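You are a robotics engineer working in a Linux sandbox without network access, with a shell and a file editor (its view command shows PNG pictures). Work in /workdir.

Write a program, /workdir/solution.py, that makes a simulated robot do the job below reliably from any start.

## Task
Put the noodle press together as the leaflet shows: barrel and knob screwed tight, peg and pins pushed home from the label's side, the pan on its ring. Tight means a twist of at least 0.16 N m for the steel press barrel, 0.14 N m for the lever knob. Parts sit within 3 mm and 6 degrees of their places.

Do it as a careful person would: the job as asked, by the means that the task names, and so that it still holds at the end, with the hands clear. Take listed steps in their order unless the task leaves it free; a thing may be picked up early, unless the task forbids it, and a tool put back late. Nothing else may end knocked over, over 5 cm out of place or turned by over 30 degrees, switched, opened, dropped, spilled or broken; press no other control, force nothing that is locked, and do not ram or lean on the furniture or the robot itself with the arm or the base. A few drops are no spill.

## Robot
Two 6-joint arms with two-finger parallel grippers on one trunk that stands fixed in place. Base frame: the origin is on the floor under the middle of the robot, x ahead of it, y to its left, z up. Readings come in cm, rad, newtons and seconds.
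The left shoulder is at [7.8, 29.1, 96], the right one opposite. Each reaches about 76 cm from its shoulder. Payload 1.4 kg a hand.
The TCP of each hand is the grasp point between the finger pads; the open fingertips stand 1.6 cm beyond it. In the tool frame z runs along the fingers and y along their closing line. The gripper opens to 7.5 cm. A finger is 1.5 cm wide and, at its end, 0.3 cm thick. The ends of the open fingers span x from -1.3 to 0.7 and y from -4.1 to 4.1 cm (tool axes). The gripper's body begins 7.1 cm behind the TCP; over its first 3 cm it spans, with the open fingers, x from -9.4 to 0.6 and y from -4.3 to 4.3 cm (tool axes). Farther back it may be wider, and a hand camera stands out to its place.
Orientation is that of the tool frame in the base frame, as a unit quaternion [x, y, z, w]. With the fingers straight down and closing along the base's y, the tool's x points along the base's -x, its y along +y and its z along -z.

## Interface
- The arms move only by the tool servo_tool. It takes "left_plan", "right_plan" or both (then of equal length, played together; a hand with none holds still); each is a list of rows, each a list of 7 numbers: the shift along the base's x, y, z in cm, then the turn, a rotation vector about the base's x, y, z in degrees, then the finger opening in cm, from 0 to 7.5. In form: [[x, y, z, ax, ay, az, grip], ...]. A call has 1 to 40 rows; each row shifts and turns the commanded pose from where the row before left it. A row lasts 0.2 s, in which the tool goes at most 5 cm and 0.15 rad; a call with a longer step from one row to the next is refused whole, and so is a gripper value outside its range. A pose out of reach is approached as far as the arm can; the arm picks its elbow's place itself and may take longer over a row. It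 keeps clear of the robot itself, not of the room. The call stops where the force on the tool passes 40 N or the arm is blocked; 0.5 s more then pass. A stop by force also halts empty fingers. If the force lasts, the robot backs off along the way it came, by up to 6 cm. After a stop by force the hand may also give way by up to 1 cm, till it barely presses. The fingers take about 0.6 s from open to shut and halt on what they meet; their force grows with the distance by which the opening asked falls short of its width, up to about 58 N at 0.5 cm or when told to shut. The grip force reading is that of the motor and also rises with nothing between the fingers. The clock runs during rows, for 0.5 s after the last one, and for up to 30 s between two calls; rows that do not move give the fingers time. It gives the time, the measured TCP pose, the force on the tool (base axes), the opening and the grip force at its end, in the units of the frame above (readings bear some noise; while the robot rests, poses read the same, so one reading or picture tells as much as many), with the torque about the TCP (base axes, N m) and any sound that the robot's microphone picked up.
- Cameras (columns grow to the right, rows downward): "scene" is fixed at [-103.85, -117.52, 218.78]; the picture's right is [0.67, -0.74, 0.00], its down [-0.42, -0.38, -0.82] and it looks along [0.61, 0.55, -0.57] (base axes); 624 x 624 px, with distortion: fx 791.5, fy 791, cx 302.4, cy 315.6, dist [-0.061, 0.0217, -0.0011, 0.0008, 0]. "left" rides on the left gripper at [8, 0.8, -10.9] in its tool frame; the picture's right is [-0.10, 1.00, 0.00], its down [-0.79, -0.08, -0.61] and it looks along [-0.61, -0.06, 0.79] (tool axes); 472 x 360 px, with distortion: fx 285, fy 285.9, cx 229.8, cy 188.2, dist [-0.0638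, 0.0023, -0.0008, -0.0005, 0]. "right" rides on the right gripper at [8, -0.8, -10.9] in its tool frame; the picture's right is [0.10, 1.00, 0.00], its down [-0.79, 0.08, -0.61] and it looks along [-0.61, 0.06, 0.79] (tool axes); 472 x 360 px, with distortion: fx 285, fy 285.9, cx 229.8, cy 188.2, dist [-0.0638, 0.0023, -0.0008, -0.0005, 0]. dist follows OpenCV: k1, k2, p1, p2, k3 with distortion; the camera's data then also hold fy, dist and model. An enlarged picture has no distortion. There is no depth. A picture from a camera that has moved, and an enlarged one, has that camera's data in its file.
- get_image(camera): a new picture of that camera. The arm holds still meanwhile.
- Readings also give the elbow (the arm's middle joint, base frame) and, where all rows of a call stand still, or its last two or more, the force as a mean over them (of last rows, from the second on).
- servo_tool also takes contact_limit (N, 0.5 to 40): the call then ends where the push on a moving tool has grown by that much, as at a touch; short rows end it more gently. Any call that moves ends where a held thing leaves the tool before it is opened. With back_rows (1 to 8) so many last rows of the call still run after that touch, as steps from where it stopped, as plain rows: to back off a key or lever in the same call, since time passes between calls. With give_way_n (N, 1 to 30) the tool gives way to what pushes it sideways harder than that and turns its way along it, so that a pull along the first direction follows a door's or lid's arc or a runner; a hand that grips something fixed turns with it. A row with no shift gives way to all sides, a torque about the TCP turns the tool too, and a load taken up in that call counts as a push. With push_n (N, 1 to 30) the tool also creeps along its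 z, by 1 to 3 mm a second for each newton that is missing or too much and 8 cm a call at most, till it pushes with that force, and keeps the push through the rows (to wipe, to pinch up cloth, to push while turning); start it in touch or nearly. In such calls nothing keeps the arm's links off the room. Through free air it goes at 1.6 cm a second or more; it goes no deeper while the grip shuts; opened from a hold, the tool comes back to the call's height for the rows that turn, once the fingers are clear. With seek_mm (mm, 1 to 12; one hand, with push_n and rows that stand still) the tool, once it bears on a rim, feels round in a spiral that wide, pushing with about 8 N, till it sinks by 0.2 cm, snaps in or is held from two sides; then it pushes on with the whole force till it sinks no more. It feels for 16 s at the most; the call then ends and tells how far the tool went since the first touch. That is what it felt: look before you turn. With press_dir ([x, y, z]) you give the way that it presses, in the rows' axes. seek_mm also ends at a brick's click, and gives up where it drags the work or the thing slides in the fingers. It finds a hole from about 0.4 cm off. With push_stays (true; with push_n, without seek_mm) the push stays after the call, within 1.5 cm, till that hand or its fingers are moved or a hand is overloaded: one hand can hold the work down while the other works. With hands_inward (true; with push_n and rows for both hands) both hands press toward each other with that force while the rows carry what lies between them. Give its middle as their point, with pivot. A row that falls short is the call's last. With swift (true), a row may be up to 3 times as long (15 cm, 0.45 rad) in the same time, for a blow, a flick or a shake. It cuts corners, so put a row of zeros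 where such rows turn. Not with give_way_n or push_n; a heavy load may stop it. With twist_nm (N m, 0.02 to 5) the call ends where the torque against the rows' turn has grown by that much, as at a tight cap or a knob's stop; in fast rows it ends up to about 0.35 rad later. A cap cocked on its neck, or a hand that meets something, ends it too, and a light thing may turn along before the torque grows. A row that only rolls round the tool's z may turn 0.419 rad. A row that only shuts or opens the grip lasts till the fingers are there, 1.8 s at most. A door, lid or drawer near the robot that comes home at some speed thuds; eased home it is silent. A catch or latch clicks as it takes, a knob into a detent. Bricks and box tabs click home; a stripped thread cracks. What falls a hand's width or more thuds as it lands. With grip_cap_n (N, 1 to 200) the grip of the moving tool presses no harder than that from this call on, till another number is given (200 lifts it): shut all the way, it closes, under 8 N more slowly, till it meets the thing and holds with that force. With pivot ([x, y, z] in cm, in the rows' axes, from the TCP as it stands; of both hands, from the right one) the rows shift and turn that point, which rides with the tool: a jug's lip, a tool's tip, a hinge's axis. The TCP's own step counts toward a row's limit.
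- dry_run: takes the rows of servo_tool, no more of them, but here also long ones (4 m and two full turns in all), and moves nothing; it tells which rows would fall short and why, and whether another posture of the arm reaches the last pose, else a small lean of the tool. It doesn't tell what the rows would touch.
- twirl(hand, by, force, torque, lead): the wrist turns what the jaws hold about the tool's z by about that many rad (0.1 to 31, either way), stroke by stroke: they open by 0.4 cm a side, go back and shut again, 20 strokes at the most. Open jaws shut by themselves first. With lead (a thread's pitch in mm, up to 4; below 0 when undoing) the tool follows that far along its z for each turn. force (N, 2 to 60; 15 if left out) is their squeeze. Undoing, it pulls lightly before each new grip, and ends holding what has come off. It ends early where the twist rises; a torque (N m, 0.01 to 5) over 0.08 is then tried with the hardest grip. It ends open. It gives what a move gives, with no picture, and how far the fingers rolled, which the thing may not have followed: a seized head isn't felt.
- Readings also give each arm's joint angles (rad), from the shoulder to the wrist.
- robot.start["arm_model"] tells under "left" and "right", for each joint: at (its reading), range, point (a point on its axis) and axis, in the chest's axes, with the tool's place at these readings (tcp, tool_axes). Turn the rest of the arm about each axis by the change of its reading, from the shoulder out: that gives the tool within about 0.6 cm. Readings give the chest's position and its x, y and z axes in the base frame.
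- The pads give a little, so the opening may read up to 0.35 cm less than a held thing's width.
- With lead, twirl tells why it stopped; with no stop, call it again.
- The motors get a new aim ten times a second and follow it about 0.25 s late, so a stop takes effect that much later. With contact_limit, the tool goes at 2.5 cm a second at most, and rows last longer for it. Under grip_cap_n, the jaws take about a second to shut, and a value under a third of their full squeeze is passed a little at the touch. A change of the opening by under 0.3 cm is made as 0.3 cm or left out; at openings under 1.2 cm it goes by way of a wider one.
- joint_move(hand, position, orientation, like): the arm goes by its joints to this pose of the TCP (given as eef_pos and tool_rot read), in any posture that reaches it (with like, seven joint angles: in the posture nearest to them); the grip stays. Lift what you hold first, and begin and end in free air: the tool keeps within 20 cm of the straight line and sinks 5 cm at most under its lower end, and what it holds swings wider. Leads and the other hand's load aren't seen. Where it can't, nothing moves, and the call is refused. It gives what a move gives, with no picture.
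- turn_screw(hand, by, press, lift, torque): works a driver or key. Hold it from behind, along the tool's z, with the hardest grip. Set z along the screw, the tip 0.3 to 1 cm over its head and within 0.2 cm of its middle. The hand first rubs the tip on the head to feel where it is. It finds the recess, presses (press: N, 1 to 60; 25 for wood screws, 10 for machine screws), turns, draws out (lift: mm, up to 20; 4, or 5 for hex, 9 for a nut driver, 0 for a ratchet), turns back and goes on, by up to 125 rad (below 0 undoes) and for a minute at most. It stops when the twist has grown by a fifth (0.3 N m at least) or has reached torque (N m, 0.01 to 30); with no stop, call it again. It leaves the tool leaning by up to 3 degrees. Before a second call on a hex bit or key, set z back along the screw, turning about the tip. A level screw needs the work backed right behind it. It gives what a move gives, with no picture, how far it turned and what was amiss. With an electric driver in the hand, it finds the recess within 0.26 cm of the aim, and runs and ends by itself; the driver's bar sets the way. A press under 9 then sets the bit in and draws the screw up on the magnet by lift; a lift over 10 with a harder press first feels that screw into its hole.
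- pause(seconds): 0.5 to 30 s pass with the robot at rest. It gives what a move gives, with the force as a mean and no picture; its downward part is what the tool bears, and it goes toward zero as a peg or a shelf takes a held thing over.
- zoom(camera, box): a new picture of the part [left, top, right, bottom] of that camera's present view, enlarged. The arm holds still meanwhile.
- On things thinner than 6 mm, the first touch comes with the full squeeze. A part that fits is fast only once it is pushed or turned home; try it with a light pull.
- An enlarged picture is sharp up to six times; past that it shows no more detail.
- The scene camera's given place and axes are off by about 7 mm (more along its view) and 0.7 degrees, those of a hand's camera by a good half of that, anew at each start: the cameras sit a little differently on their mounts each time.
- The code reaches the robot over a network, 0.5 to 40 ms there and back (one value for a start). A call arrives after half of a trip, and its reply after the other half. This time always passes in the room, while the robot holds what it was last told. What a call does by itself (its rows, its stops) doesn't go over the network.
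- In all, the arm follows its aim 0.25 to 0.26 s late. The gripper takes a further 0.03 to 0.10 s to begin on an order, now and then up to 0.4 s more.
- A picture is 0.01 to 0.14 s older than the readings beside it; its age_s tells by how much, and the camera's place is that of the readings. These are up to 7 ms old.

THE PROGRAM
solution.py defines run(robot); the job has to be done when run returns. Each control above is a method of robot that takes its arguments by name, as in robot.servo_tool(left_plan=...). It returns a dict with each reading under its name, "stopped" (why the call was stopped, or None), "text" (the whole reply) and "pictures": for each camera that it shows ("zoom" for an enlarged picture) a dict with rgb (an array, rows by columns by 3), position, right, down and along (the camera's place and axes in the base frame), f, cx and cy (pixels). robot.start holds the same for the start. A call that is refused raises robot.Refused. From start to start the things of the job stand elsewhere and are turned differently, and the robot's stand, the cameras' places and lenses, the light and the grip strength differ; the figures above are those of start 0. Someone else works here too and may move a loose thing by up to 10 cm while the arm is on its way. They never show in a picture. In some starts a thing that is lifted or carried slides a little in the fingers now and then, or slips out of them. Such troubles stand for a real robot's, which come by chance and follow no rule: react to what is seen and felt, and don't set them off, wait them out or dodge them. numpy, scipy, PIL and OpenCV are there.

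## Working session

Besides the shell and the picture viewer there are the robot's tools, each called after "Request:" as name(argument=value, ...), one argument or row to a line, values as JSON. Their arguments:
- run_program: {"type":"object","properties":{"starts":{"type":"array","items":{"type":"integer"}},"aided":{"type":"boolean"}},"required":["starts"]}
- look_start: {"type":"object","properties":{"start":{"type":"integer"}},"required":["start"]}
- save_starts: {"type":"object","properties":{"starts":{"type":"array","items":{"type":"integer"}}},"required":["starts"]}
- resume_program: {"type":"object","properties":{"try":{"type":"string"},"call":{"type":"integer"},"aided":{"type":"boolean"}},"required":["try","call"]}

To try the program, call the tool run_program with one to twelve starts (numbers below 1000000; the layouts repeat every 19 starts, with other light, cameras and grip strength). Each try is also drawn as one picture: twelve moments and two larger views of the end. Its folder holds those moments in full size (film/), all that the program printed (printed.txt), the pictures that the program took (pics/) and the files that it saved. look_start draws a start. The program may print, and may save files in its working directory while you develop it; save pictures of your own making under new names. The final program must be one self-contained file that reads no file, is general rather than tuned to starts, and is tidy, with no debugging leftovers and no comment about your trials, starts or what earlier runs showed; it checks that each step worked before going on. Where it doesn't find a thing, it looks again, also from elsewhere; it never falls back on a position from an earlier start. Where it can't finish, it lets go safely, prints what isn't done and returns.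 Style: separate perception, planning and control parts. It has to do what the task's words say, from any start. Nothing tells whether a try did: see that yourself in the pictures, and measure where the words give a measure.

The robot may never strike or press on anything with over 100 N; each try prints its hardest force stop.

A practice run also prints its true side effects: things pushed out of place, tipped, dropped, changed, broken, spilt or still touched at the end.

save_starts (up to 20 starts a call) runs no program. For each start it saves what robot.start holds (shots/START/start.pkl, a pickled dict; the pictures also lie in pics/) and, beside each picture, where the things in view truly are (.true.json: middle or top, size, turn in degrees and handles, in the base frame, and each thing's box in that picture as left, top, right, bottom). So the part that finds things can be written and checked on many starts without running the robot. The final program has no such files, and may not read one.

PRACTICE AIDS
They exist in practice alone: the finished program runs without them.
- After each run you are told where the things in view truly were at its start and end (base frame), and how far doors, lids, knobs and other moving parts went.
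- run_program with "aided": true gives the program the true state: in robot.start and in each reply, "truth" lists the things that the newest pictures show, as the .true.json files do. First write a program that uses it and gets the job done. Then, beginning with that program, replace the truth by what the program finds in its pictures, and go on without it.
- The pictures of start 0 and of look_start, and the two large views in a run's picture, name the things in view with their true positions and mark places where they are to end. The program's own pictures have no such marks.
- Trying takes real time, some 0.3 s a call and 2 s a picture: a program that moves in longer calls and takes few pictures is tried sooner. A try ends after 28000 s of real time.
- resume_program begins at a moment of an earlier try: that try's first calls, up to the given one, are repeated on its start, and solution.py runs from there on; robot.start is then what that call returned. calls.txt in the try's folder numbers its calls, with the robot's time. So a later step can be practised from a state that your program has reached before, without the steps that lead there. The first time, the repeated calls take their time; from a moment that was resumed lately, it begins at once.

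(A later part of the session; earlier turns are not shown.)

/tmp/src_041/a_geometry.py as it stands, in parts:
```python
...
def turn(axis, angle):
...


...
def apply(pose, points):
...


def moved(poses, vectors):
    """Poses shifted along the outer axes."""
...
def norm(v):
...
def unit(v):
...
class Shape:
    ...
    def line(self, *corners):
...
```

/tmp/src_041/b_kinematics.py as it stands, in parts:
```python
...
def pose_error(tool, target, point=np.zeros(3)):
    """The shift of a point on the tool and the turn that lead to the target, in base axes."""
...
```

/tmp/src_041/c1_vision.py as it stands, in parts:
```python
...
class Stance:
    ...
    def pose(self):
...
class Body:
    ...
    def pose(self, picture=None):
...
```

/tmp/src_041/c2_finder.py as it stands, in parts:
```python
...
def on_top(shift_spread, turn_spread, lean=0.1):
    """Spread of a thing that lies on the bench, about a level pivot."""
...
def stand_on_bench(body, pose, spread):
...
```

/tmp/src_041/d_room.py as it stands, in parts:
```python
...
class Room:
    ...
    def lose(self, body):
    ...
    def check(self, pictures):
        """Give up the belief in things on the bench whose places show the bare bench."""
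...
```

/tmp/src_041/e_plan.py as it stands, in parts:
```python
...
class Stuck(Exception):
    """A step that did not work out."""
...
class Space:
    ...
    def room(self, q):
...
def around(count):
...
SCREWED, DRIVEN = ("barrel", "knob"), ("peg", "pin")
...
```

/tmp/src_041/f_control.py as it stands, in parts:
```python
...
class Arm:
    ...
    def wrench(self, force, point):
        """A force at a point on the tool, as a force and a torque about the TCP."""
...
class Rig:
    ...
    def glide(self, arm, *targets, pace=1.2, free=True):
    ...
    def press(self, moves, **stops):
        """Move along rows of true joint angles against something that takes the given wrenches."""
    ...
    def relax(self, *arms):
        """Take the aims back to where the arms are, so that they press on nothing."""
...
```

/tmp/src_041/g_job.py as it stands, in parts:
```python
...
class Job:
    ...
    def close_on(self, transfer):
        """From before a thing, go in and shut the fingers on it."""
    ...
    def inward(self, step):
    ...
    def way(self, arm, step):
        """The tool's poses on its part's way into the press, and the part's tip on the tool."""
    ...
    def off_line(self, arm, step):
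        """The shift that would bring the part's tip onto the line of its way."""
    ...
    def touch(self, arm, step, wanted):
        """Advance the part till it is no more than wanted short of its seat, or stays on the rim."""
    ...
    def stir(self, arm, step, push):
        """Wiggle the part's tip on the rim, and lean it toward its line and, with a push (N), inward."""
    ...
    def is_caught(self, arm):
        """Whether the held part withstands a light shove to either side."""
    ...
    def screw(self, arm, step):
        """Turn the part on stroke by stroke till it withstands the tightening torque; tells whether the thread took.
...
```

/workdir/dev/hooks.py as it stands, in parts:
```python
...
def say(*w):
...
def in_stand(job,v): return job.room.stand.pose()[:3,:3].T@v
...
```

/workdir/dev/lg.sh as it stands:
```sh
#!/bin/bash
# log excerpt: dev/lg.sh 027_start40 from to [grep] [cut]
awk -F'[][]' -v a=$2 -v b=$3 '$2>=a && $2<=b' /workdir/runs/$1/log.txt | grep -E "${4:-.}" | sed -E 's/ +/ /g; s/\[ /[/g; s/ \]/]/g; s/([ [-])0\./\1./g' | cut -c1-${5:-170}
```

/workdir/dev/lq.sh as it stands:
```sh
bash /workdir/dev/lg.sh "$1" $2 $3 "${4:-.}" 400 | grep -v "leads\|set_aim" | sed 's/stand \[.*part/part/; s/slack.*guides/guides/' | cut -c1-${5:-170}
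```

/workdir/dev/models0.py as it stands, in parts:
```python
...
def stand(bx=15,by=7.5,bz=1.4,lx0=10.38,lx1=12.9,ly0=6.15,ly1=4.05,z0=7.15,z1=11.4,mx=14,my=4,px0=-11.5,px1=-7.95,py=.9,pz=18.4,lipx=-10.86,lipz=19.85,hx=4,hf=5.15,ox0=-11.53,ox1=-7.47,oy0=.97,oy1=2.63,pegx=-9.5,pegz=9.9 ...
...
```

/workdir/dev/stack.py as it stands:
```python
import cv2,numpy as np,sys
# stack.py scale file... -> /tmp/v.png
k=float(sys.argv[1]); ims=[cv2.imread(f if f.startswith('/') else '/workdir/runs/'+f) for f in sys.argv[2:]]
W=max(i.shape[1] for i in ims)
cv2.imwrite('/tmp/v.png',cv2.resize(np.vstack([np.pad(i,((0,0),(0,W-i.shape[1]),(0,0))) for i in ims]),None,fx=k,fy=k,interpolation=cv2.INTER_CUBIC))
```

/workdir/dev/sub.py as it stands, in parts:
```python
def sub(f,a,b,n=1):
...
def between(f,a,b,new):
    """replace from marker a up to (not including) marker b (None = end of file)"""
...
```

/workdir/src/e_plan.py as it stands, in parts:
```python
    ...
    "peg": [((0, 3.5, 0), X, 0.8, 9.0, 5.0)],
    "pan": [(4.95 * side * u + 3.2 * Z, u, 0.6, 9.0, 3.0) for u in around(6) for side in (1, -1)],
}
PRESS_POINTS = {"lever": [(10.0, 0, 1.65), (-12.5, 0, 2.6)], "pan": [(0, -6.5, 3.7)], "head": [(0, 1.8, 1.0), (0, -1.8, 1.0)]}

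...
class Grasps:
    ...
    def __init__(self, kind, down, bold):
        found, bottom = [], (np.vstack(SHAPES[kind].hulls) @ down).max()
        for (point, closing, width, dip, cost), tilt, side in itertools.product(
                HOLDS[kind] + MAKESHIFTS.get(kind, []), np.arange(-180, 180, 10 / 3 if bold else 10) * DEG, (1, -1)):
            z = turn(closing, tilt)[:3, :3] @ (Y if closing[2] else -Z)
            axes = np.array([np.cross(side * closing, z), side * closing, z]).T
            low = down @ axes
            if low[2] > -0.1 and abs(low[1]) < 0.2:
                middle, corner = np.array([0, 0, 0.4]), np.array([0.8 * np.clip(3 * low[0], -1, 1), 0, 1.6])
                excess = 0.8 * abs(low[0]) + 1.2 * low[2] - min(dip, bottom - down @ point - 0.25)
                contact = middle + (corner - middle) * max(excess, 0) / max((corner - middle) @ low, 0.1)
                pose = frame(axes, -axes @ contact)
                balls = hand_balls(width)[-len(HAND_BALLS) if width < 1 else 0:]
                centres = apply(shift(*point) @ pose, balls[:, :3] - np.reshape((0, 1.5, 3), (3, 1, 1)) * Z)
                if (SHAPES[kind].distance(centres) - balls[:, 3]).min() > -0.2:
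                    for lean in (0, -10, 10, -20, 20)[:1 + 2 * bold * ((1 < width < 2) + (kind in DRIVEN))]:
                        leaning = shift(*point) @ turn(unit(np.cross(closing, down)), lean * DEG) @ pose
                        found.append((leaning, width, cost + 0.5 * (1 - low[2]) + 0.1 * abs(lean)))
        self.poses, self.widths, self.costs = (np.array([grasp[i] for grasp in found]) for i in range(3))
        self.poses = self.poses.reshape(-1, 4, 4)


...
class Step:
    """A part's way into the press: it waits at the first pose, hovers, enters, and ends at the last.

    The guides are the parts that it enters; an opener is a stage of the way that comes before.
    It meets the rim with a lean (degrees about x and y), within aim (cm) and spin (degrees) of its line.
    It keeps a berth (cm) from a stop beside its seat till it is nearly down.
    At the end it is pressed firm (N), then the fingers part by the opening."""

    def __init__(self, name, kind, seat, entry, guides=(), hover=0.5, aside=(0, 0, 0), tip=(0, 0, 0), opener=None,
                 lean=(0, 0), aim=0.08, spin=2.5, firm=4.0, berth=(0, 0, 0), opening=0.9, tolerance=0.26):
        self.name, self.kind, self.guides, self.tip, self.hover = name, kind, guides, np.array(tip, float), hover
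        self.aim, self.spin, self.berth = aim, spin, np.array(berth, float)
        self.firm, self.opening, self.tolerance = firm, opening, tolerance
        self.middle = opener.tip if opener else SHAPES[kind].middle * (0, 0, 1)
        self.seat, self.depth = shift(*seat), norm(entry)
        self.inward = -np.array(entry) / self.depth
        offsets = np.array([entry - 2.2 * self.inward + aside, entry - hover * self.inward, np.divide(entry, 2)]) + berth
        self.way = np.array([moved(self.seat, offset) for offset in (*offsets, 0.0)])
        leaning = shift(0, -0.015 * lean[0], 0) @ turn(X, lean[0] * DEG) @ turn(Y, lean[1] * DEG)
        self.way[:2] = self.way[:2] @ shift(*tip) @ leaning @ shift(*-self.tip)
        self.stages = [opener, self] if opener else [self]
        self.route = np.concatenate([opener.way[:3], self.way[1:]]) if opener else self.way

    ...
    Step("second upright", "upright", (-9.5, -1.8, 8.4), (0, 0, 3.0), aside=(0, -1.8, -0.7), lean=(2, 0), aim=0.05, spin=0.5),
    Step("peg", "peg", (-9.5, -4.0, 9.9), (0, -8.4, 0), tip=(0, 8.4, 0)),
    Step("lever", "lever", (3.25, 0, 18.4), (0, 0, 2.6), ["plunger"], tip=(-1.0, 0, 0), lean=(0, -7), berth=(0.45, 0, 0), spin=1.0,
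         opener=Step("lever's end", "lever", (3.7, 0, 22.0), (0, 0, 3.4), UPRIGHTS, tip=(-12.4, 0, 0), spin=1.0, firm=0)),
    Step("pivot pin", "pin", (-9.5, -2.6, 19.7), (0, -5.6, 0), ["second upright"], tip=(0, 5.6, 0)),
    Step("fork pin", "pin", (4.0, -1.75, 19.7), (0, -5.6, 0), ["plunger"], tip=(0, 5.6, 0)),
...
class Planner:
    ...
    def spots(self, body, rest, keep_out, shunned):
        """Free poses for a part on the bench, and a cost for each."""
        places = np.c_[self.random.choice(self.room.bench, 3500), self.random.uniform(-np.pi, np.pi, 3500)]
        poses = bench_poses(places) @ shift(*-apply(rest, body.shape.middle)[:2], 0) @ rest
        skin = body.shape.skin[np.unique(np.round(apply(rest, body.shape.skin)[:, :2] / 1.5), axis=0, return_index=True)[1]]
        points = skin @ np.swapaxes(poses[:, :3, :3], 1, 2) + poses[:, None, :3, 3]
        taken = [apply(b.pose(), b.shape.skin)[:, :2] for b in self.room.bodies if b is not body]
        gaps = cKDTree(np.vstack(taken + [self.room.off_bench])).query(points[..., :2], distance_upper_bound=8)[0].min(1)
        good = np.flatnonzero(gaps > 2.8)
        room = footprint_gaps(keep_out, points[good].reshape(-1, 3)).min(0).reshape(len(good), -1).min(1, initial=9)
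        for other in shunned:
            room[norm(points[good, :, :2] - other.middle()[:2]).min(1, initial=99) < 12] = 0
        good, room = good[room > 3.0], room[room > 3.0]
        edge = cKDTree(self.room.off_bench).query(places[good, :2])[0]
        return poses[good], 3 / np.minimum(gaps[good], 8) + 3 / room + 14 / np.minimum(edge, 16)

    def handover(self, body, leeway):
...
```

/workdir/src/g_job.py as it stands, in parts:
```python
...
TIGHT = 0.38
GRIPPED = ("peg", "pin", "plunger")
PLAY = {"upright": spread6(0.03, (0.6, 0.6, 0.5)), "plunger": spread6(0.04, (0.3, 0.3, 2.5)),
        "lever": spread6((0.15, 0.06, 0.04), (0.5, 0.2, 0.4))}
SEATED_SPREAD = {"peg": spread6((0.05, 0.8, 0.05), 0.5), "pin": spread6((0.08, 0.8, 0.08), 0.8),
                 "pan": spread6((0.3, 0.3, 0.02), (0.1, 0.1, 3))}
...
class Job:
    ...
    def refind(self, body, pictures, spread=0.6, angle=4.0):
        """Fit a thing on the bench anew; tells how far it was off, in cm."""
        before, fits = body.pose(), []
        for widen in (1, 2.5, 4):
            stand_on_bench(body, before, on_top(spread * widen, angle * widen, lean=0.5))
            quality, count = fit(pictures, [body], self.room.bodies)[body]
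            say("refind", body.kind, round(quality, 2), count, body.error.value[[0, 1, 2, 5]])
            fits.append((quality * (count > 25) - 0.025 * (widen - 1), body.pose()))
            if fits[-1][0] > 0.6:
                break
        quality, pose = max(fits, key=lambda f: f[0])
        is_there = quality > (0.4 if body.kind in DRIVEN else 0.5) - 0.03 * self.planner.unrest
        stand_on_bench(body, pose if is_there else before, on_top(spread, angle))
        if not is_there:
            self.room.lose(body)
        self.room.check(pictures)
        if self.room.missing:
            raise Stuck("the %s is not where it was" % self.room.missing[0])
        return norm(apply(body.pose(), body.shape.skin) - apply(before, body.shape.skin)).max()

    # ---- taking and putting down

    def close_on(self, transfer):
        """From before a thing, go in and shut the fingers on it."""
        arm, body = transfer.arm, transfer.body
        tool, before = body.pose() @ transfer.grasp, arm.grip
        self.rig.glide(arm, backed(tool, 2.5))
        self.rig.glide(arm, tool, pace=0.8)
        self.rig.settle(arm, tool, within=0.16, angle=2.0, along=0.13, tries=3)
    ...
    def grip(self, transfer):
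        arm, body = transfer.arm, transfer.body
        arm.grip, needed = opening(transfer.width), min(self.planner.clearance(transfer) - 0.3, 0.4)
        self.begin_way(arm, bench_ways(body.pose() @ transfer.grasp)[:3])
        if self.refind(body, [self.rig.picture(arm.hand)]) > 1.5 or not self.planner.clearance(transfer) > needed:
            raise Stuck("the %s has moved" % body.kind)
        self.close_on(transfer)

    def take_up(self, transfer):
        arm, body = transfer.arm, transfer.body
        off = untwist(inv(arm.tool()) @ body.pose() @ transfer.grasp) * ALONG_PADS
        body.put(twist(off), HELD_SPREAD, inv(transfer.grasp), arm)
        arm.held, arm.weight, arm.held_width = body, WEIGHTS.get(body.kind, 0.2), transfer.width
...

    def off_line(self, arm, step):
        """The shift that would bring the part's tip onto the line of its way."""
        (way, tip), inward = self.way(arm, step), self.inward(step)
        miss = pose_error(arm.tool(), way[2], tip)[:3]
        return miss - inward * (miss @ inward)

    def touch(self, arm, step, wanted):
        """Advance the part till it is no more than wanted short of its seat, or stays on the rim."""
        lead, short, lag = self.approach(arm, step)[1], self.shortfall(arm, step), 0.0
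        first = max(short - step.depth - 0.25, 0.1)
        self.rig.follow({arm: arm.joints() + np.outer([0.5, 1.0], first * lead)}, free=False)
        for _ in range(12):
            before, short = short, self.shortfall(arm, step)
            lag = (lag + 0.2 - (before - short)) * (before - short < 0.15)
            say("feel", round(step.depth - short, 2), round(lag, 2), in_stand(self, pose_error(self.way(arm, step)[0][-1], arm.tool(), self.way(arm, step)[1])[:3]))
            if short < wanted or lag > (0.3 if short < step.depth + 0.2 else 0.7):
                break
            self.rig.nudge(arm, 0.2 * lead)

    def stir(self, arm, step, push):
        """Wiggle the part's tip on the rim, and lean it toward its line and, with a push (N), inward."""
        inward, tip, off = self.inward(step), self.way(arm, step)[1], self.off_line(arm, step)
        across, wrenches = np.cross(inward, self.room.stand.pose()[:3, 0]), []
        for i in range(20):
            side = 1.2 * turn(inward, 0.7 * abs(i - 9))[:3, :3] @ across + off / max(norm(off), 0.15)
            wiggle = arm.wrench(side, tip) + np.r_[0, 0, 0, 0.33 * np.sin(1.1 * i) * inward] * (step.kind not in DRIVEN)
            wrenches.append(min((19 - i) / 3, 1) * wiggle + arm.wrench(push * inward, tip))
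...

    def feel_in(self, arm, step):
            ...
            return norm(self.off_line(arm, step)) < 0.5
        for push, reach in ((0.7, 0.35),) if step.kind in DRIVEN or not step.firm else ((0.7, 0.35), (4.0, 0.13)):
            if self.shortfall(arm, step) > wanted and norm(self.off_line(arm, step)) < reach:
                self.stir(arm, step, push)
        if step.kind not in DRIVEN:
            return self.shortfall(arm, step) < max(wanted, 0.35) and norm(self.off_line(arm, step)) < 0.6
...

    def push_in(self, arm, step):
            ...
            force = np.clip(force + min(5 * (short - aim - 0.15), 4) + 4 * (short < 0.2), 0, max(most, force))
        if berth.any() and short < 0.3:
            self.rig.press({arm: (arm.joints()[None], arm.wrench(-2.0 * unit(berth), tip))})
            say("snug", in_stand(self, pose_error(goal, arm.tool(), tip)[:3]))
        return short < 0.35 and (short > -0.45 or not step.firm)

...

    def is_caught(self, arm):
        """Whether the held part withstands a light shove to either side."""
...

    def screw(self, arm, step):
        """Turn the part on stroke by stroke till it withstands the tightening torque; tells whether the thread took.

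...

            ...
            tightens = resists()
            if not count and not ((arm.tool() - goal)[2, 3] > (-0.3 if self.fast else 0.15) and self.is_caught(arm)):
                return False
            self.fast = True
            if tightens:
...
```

View /workdir/runs/041_start90/film.png

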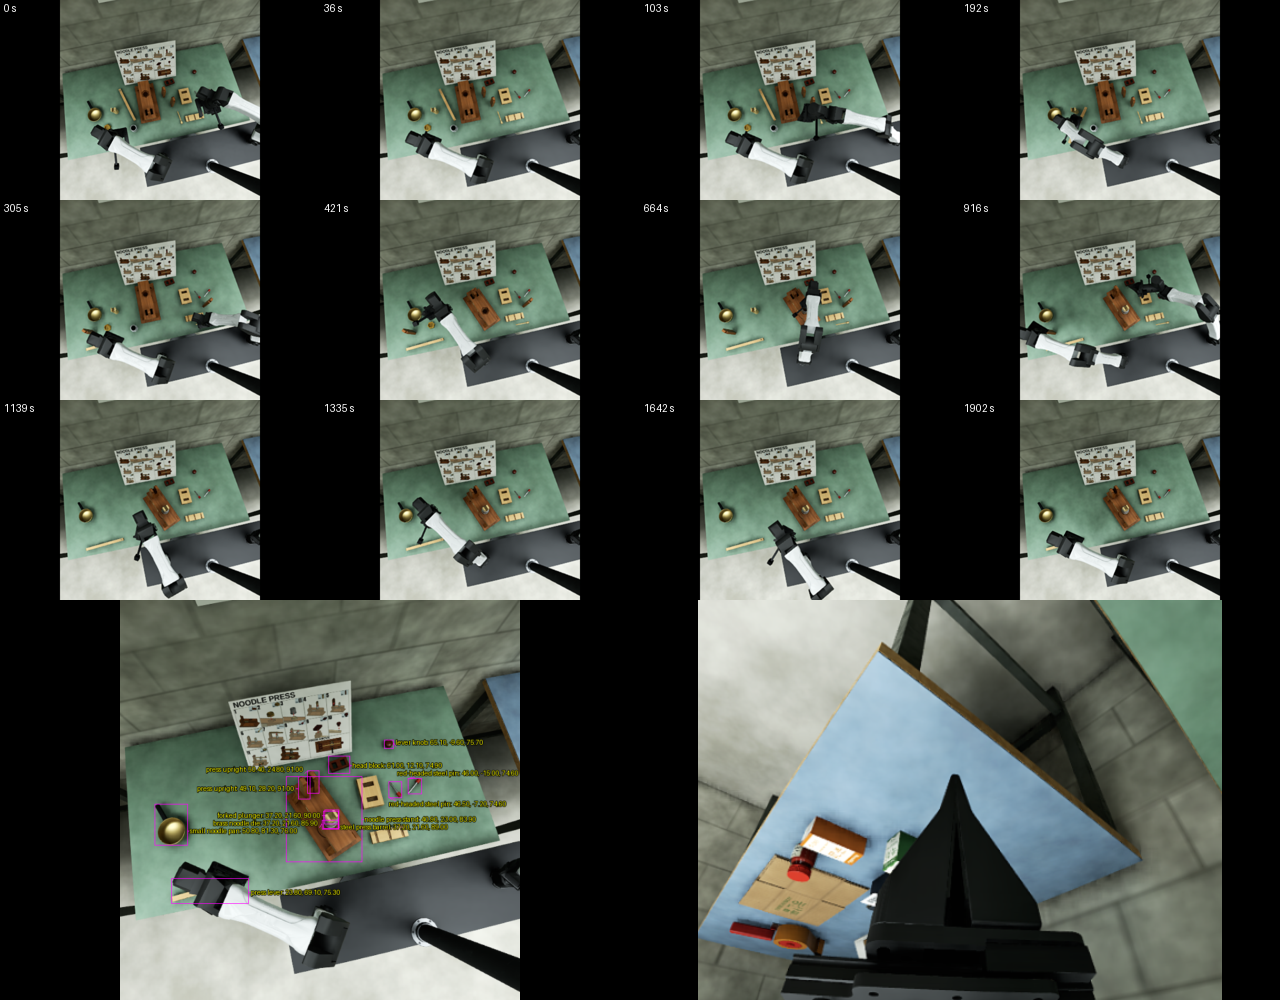

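```bash
cd /workdir; bash dev/lq.sh 041_start82 70 140 . 150;  bash dev/lq.sh 041_start89 98 125 . 150; bash dev/lq.sh 041_start81 180 210 . 150; bash dev/lq.sh 041_start85 175 206 . 150; bash dev/lq.sh 041_start84 110 135 . 150;  bash dev/lq.sh 041_start88 540 570 . 150; python3 dev/stack.py 1 041_start82/fit_0098_*.jpg 041_start81/fit_0184_barrel.jpg 041_start85/fit_0179_barrel.jpg 2>&1 | tail -1; ls runs/041_start82/fit_0098* runs/041_start89/fit_0103* runs/041_start84/fit_0115*
```

```text
[72] calibrated [.68 .67 .65 .69 .73 .77 .68 .64 .73 .68 .66 .72]
[72] [('stand', array([50.76, 24.01, -1.64])), ('leaflet', array([72.67, 27.79, -1.51])), ('pan', array([66.73, 63.08, -1.29])), ('lever', array([36.3
[72] CHECKPOINT cal real 263 s
[72] route [50.76 24.01 -1.64] 16 ['lever', 'die', 'pin']
[72] relay lever left [39. 51.5 -2.06] 4.42 .0
[74] refind lever .71 182 [3.32 .29 .04 -.01]
[74] TROUBLE the lever has moved
[75] route [50.76 24.01 -1.64] 15 ['lever', 'die', 'pin']
[75] relay lever left [42. 50. -2.87] 5.08 .0
[77] refind lever .31 175 [1.06 -.12 . .02]
[77] refind lever .57 233 [3.01 -.67 -. .02]
[77] refind lever .57 230 [3. -.29 -.01 .02]
[77] TROUBLE the lever has moved
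[78] route [50.76 24.01 -1.64] 15 ['die', 'pin']
[78] relay die left [54. 50. 2.85] 5.34 .0
[80] refind die .69 250 [.3 -.12 .01 -.02]
[85] grip die left 4.82 [.02 .03 .03 . .01 .]
[89] hold die .67 .4 [.2 -.01 .11 . -.08 -.] down [.35 -. .94]
[98] refind die .62 254 [-.09 .06 .05 .01]
[98] TROUBLE the leaflet is not where it was
[99] search ['leaflet'] 3
[116] found [('barrel', array([29.93, 57.51, -.01]), np.float64(1.0)), ('leaflet', array([74.09, 19.47, -1.5]), np.float64(1.0))]
[116] route [50.76 24.01 -1.64] 16 ['pin']
[116] relay pin left [45.77 64.77 .42] 6.27 .0
[118] refind pin .5 113 [.36 -.14 -.06 .03]
[118] refind pin .52 114 [.38 -.15 -.05 .04]
[118] refind pin .52 113 [.38 -.15 -.05 .04]
[118] TROUBLE the lever is not where it was
[119] search ['lever'] 3
[103] refind peg .83 112 [-.01 -.15 -.03 .]
[103] TROUBLE the leaflet is not where it was
[104] search ['leaflet'] 3
[120] found [('barrel', array([29.66, 52.65, .02]), np.float64(1.0)), ('leaflet', array([75.26, 30.07, -1.67]), np.float64(1.0))]
[120] route [43.58 19.8 1.57] 23 []
[124] refind stand .72 312 [-. -.06 -.04 -.]
[182] measure [(0.76, 762), (0.66, 1118)] part [-.02 -.01 .03 . -.01 -.] guides [. . .]
[182] inspect die .66 [-.03 -.02 .03] [.28 -.33 -.03]
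[182] CHECKPOINT die real 439 s
[182] fetch barrel left 1.57 [. . -1.] eye 70
[184] refind barrel .02 243 [. . . .]
[184] refind barrel .0 142 [. . . .]
[184] refind barrel .0 141 [. . . .]
[184] TROUBLE the barrel is not where it was
[185] search ['barrel'] 3
[177] measure [(0.76, 955), (0.7, 1228)] part [-.01 -.02 -. . . .] guides [. . .]
[177] inspect die .7 [-.01 -.02 -.] [.07 .25 .12]
[177] CHECKPOINT die real 438 s
[177] relay barrel left [49.5 45.5 -1.32] 5.15 .0
[179] refind barrel .0 177 [. . . .]
[179] refind barrel .19 153 [3.54 -3.32 .05 -.01]
[179] refind barrel .01 134 [. . . .]
[179] TROUBLE the barrel is not where it was
[180] search ['barrel'] 3
[111] drag lag [.65 -.28 -.04 -.01 -.02 -.04] 3.9 .26 [.46 -.4 .14 -.01 .01 .01]
[115] refind stand .48 331 [1.07 .1 .24 .15]
[115] refind stand .48 331 [1.08 .11 .24 .15]
[115] refind stand .48 331 [1.08 .11 .24 .15]
[115] TROUBLE the stand is not where it was
[116] search ['stand'] 3
[134] found [('pin', array([45.7 , -14.27, .39]), np.float64(1.0)), ('barrel', array([35.13, 60.87, -.]), np.float64(1.0))]
[134] route [54.22 28.38 -1.6] 18 []
[540] measure [(0.66, 768), (0.76, 160)] part [-.02 .01 -.02 . -. -.] guides [. . .]
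[540] inspect peg .76 [-.02 -. -.02] [.06 -. -.17]
[540] CHECKPOINT peg real 1168 s
[540] fetch lever left 1.77 [-.64 . -.77] eye 90
[543] refind lever .25 194 [3.28 .88 . .01]
[543] refind lever .25 166 [2.33 2.29 -.04 .03]
[543] refind lever .25 169 [2.14 2.52 -.04 .03]
[543] TROUBLE the lever is not where it was
[544] search ['lever'] 3
AttributeError: 'NoneType' object has no attribute 'shape'
runs/041_start82/fit_0098_die.jpg
runs/041_start82/fit_0098_leaflet.jpg
runs/041_start84/fit_0115_stand.jpg
runs/041_start89/fit_0103_leaflet.jpg
runs/041_start89/fit_0103_peg.jpg
```

```bash
cd /workdir; cat > /tmp/e4.py <<'E'
exec(open('/workdir/dev/sub.py').read())
# pan
sub('e', '''    "pan": [(4.95 * side * u + 3.2 * Z, u, 0.6, 9.0, 3.0) for u in around(6) for side in (1, -1)],
''', '''    "pan": ([(4.95 * side * u + 3.2 * Z, u, 0.6, 9.0, 3.0) for u in around(12) for side in (1, -1)]
            + [((0, y, 3.07), unit(1.2 * X + side * Z), 1.85, 9.0, 3.0) for y in (-7.5, -9.5, -11.5) for side in (1, -1)]),
''')
sub('e', '"pan": [(0, -6.5, 3.7)], ', '')
sub('e', "if low[2] > -0.1 and abs(low[1]) < 0.2:", "if low[2] > -0.1 and abs(low[1]) < (0.7 if 0 < abs(closing[2]) < 1 else 0.2):")
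# edge
sub('e', "+ 14 / np.minimum(edge, 16)\n", "+ np.interp(edge, (4, 9, 12, 20), (45, 35, 2, 0))\n")
# lever
sub('e', "        self.inward = -np.array(entry) / self.depth\n", "        self.inward = -np.array(entry) / self.depth\n        self.narrow = (self.inward == 0) & (self.berth == 0)\n")
between('g', "    def off_line(", "    def touch(", '''    def off_line(self, arm, step):
        """The shift that would bring the part's tip onto its way, in the directions in which that is narrow."""
        (way, tip), axes = self.way(arm, step), self.room.stand.pose()[:3, :3]
        return axes @ (step.narrow * (pose_error(arm.tool(), way[2], tip)[:3] @ axes))

''')
sub('g', "    def stir(self, arm, step, push):", "    def stir(self, arm, step, push, sway):")
sub('g', '"""Wiggle the part\'s tip on the rim, and lean it toward its line and, with a push (N), inward."""', '"""Sway the part\'s tip on the rim, and lean it toward its line while it is pushed inward; forces in N."""')
sub('g', "side = 1.2 * turn(", "side = sway * turn(")
sub('g', '''        for push, reach in ((0.7, 0.35),) if step.kind in DRIVEN or not step.firm else ((0.7, 0.35), (4.0, 0.13)):
''', '''        for push, sway, reach in STIRS[:step.stirs]:
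''')
sub('g', "self.stir(arm, step, push)\n", "self.stir(arm, step, push, sway)\n")
sub('g', 'GRIPPED = ("peg", "pin", "plunger")\n', '''GRIPPED = ("peg", "pin", "plunger")
# Ever firmer stirs on a rim: the push and the sway (N), and how near to its line (cm) the tip has to be.
STIRS = ((0.7, 1.2, 0.35), (4.0, 1.2, 0.13), (2.5, 2.8, 0.3), (7.0, 3.2, 0.15))
''')
sub('e', "firm=4.0, berth=(0, 0, 0), opening=0.9, tolerance=0.26):", "stirs=2, firm=4.0, berth=(0, 0, 0), opening=0.9, tolerance=0.26):")
sub('e', "self.aim, self.spin, self.berth = aim, spin, np.array(berth, float)", "self.aim, self.spin, self.stirs, self.berth = aim, spin, stirs, np.array(berth, float)")
sub('e', "within aim (cm) and spin (degrees) of its line.\n", "within aim (cm) and spin (degrees) of its line,\n    and may be stirred there so many times.\n")
sub('e', "(0, -8.4, 0), tip=(0, 8.4, 0))", "(0, -8.4, 0), tip=(0, 8.4, 0), stirs=1)")
sub('e', "tip=(0, 5.6, 0))", "tip=(0, 5.6, 0), stirs=1)", 2)
sub('e', "berth=(0.45, 0, 0), spin=1.0,", "berth=(0.45, 0, 0), spin=1.0, stirs=4,")
sub('e', "spin=1.0, firm=0))", "spin=1.0, stirs=1, firm=0))")
between('g', "        if berth.any() and short < 0.3:", "        return short < 0.35 and", '''        for force in (2.0, 3.5, 5.0) if berth.any() and short < 0.35 else ():
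            self.rig.press({arm: (self.rig.line(arm, [goal], 0.4), arm.wrench(-force * unit(berth), tip))})
            say("snug", in_stand(self, pose_error(goal, arm.tool(), tip)[:3]))
            if pose_error(goal, arm.tool(), tip)[:3] @ unit(berth) < 0.05:
                break
''')
# knob
between('g', "    def is_caught(", "    def screw(", '''    def is_caught(self, arm, clear):
        """Whether the held part withstands being led to either side at a height where it would be clear of its thread."""
        places, along = [], self.room.stand.pose()[:3, 0]
        self.rig.relax(arm)
        tool = arm.tool()
        lift = max(clear - tool[2, 3], 0) * Z
        for offset in (lift, lift + 0.9 * along, lift - 0.9 * along, lift, 0.3 * lift):
            self.rig.glide(arm, moved(tool, offset), pace=0.5, free=False)
            places.append(arm.tool()[:3, 3] @ along)
            say("shove", in_stand(self, (arm.tool() - tool)[:3, 3]))
        say("caught?", places[1] - places[2])
        return places[1] - places[2] < 0.9

''')
sub('g', '''            if not count and not ((arm.tool() - goal)[2, 3] > (-0.3 if self.fast else 0.15) and self.is_caught(arm)):
                return False
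''', '''            sunk = (arm.tool() - goal)[2, 3] < (-0.3 if self.fast else 0.15)
            if not count and (sunk or not self.is_caught(arm, min(goal[2, 3] + step.depth, arm.tool()[2, 3] + 0.45) + 0.1)):
                return False
''')
# refind
between('g', "        is_there = quality >", "    # ---- taking and putting down", '''        off = norm(apply(pose, body.shape.skin) - apply(before, body.shape.skin)).max()
        is_there = off < 2.5 and quality > (0.42 if body.kind in DRIVEN else 0.5) - 0.02 * self.planner.unrest
        stand_on_bench(body, pose if is_there else before, on_top(spread, angle))
        if not is_there:
            self.room.lose(body)
        self.room.check(pictures)
        if self.room.missing:
            raise Stuck("the %s is not where it was" % self.room.missing[0])
        return off

''')
sub('g', '''            raise Stuck("the %s has moved" % body.kind)
        self.close_on(transfer)
''', '''            raise Stuck("the %s has moved" % body.kind)
        try:
            self.close_on(transfer)
        except Stuck:
            self.room.lose(body)
            raise
''')
E
python3 /tmp/e4.py; cat dev/sub.py; cat dev/fakejob.py; grep -n "def auto_restore" -A22 dev/hooks.py; grep -n "def checkpoint" -A14 dev/hooks.py
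```

```text
def sub(f,a,b,n=1):
    f=f if '/' in f else __import__('glob').glob('/workdir/src/%s*'%f)[0]
    s=open(f).read(); assert s.count(a)>=1,(f,a)
    if n==1: assert s.count(a)==1,(f,a,s.count(a))
    open(f,'w').write(s.replace(a,b))
def between(f,a,b,new):
    """replace from marker a up to (not including) marker b (None = end of file)"""
    f=f if '/' in f else __import__('glob').glob('/workdir/src/%s*'%f)[0]
    s=open(f).read(); assert s.count(a)==1,(f,a,s.count(a)); i=s.index(a); j=len(s) if b is None else s.index(b,i+1)
    open(f,'w').write(s[:i]+new+s[j:])
import sys,time
exec(open('/workdir/dev/off.py').read()); exec(open('/workdir/dev/fake.py').read())
LOG=[]
def say(*w):
    if w[0] in('relay','handover','pull','fetch','TROUBLE','line up'): LOG.append(w)
def fit_held(p,b,bs): return .9
Room.check=lambda s,p:None
def checkpoint(*a): pass
Job.screw=lambda s,arm,step:s.rig.glide(arm,s.way(arm,step)[0][-1]) or True
def _in(s,arm,step,firm=0):
    if step.kind in DRIVEN: s.back_up(arm,step)
    s.rig.glide(arm,s.way(arm,step)[0][-1])
    if step.kind in DRIVEN: o=s.rig.other(arm); s.rig.glide(o,moved(o.tool(),4*s.room.stand.pose()[:3,:3]@step.inward))
    return True
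Job.push_in=Job.drive=_in
class Pic:
    def __init__(s): pass
for s in map(int,sys.argv[1:]):
    robot,job=fake_job(s%19); LOG.clear(); t0=time.time(); rng=np.random.default_rng(s)
    for a in job.arms.values(): a.calibration.offsets.value=rng.normal(size=6).clip(-2,2)*np.array([.6,.6,.7,2.1,1.5,1.8])*DEG
    job.rig.note(robot.reply())
    try:
        for step in STEPS:
            job.persist(job.install,step,tries=3)
            if os.environ.get('MEND'): job.persist(job.install,step,tries=3)
        job.stand_back()
        res='OK'
    except Exception as e: res='FAIL %s %r'%(step.name,e)+('' if isinstance(e,Stuck) else traceback.format_exc())
    if res!='OK':
        job.rig.robot=None; del job.rig.picture,job.close_on,job.let_go; job.planner.known_grasps={}; _P(open('/tmp/fail_%d.pkl'%s,'wb')).dump((0,job))
    print(s,res,'%.0fs'%(time.time()-t0),'calls',robot.calls,'sim %.0f'%robot.time,' '.join('%s%s%s'%(w[1][:4],'!' if w[-1] else '','?' if w[-2]>25 else '') if w[0]=='relay' else 'PULL-'+w[1] if w[0]=='pull' else '[%s]'%w[1] if w[0]=='TROUBLE' else ('|' if w[1][-3:] not in('pin','peg') else '|%.1f/%d'%(w[4][1],w[-1])) if w[0]=='fetch' else '' for w in LOG).replace('  ',' '),flush=True)
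82:def auto_restore(robot):
83-    """the newest checkpoint whose arms stand as robot.start has them"""
84-    for f in sorted(glob.glob('/workdir/runs/*/ck_*.pkl'),reverse=True):
85-        if f.split('/')[3]<'017': break
86-        try: job=restore(robot,f)
87-        except Exception: continue
88-        if all(norm(job.arms[h].tool_read[:3,3]-robot.start[h+'_eef_pos'])<0.06 for h in HANDS): say('resumed',f); DEV['last']=robot.start; return job
89-    raise RuntimeError('no checkpoint')
90-
91-def truth_log(job,kinds,cam='scene'):
92-    job.rig.robot.get_image(camera=cam); T=DEV['last'].get('truth') or []
93-    T=T['things'] if isinstance(T,dict) else T
94-    st=[t for t in T if KIND.get(t['name'])=='stand']
95-    if not st: return say('truth: no stand',[t['name'] for t in T])
96-    S=true_pose(st[0]); out=[]
97-    for t in T:
98-        if KIND.get(t['name']) in kinds:
99-            P=inv(S)@true_pose(t)
100-            if norm(P[:2,3])<25: out+=[KIND[t['name']],P[:3,3],'yaw %.0f tilt %s'%(yaw_of(P)/DEG,t.get('tilt'))]
101-    say('TRUTH stand',st[0]['centre'],st[0]['yaw'],st[0].get('tilt'),*out)
56:def checkpoint(job,name):
57-    job.planner.known_grasps={}
58-    with open('ck_%s.pkl'%name.replace(' ','_'),'wb') as f: _P(f).dump((DEV['calls'],job))
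59-    say('CHECKPOINT',name,'real %.0f s'%(time.time()-DEV['t0']))
60-def restore(robot,path):
61-    class U(pickle.Unpickler):
62-        def persistent_load(s,p): return robot if p=='robot' else globals()[p[6:]] if p[0]=='c' else SHAPES[p[6:]]
63-    DEV['calls'],job=U(open(path,'rb')).load(); return job
64-def snap(job,name,cams=('left','right')):
65-    ims=[job.rig.picture(c) for c in cams]
66-    cv2.imwrite('snap_%04d_%s.jpg'%(DEV['calls'],name.replace(' ','_')),np.hstack([p.rgb for p in ims])[...,::-1],[1,92])
67-def in_stand(job,v): return job.room.stand.pose()[:3,:3].T@v
68-def log_push(job,arm,goal,inward,depths,tip=np.zeros(3)):
69-    for d in depths:
70-        job.rig.glide(arm,moved(goal,d*inward),pace=0.4,free=False)
```

```bash
cd /workdir; for k in "pivot pin" "fork pin" "head block" "pan" "knob"; do echo $k; grep -h "inspect $k" runs/041_*/log.txt | sed -E 's/.*inspect [a-z ]+//; s/ +/ /g; s/\[ /[/g; s/ \]/]/g; s/0\./\./g' | tr '\n' ';' | cut -c1-700; echo; done
```

```text
pivot pin
.72 [-.06 .15 .] [.79 -. -1.24];.85 [. .04 .07] [.23 . .17];.84 [-.03 -.01 -.01] [-.23 -. -.67];.79 [-.03 .05 -.06] [.09 . .47];.78 [-.03 .15 .01] [.78 -. -1.01];.9 [.06 .13 -.] [.02 . -.38];.7 [-.02 .1 .05] [.62 -. -.33];.81 [.02 .12 -.02] [.57 -. -.63];.83 [-.06 .14 -.03] [.12 -. .01];.87 [.02 .12 -.01] [.2 . -.24];.88 [.04 .08 -.] [.03 . -.4];

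fork pin
.77 [.03 .1 -.] [.75 . .16];.76 [.08 .04 .01] [.43 -. -.17];.75 [-.03 .1 -.04] [.41 -. -.69];.64 [-.06 .04 -.03] [.65 . -.44];.7 [-.09 .07 -.07] [.93 -. -.08];.78 [.08 .11 .09] [-.29 . -.51];.71 [-.04 .05 -.03] [.65 . .8];.72 [-.03 .06 .] [.07 . .37];.8 [-.04 .07 -.03] [1.35 -. .46];.71 [-.05 .06 -.05] [.38 . -.15];.68 [.01 . -.03] [1.24 . -.37];

head block
.72 [-.22 -.15 -.07] [.15 -.04 .22];.73 [-.05 -.03 .02] [.08 .19 .06];.69 [-.04 .06 .12] [-.16 .21 -.59];.65 [-.07 -.03 -.11] [.24 -.15 .48];.63 [-.06 -.02 .01] [-.26 .65 .15];.69 [.01 .15 -.11] [.35 -.68 .09];.7 [.01 -.09 -.1] [.38 .32 -.14];.69 [.1 -.01 .12] [-.21 .33 -.22];.72 [.03 .02 -.08] [.43 -.1 -.41];.74 [-.06 -.01 -.01] [.28 -.04 -.1];.68 [-.1 .07 .] [-.38 -.14 -.08];.68 [.01 .05 .1] [-.07 .23 -.6];

pan
.68 [.04 -.12 -.04] [.05 -.02 -.64];.58 [.08 -.01 .05] [.23 -.09 -.05];.66 [.07 -.11 .1] [.04 -. -.24];.67 [.07 -.01 -.03] [.02 .09 -.21];.7 [.09 -.01 .09] [.14 .05 -.5];.74 [.06 .06 -.04] [-.05 -. .02];.7 [.05 -.04 .09] [.12 -.07 -.38];.74 [.02 .13 -.02] [-.07 .11 -1.09];.68 [.06 -.08 .1] [.08 -.03 -.56];

knob
.75 [. -.08 -.03] [-1.49 .88 .];.81 [-.02 -.13 -.03] [-.37 .09 .];.83 [-.01 .01 .01] [.8 .19 -.];.79 [.02 .1 .03] [1.16 .3 .];.79 [-.03 .05 -.] [.73 -.11 .];.25 [-1.3 1.01 -1.22] [-3.56 -2.59 -.];.13 [1. -.09 -2.61] [-14.83 14.87 -.];.22 [.96 .72 .29] [-.56 7.38 .];.77 [.07 -.1 -.02] [.63 .5 -.];.77 [-.05 -.1 .04] [-.64 .52 -.];.82 [-.02 -.04 -.] [.06 .24 .];.81 [-.01 .03 -.] [-1.35 .58 .];.71 [-.05 -.15 .06] [-2.42 1.43 -.];
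```

```bash
cd /workdir && wc -l src/*.py && ls dev
```

```text
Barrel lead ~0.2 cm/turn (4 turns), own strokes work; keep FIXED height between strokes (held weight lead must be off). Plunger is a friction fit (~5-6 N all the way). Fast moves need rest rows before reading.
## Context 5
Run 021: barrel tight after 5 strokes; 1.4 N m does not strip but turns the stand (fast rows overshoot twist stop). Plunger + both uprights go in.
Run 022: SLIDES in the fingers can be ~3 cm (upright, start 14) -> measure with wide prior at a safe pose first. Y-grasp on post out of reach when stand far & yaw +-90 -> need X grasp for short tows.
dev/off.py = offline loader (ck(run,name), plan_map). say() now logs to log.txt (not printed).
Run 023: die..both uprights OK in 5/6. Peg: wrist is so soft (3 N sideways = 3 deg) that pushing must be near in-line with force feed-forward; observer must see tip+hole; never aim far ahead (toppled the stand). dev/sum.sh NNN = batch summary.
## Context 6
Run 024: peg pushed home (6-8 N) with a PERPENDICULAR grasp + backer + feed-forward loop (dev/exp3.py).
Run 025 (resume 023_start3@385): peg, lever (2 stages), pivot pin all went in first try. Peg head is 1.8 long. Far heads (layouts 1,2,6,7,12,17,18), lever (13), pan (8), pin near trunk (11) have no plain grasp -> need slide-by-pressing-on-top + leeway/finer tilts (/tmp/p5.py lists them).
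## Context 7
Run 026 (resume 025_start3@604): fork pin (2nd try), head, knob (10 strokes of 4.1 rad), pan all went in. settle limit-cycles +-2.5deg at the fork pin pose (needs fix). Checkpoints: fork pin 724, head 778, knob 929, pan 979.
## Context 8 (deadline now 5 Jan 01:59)
Run 027 (12 starts 38..56, ~1 h real, 12k tokens of output): only 54 (and maybe 42) finished. Failures: 2nd upright not going in (38,39,45), peg blocked (39), knob falls at regrip (40,51,56), knob >20 strokes (42,54), pan 'off seat' loops (42,54), far head refind (44), die refind (55), pins drop (54,56), pin near trunk (49), pin/stand (46).
   305 src/a_geometry.py
   128 src/b_kinematics.py
   435 src/c1_vision.py
   236 src/c2_finder.py
    81 src/d_room.py
   762 src/e_plan.py
   257 src/f_control.py
   831 src/g_job.py
  3035 total
att.py
base.py
base2.py
br.sh
build.py
exp1.py
exp2.py
exp3.py
exp4.py
exp5.py
exp6.py
exp_k.py
exp_settle.py
exp_survey.py
exp_trunk.py
fake.py
fakeall.sh
fakejob.py
fakeupset.py
geo.py
hooks.py
kin.py
leaflet.png
lg.sh
lib.py
lq.sh
models0.py
off.py
pics.py
qual.py
scr.py
shapefit.py
stack.py
sub.py
sum.sh
truth.py
tune.py
ups.py
ups2.py
```

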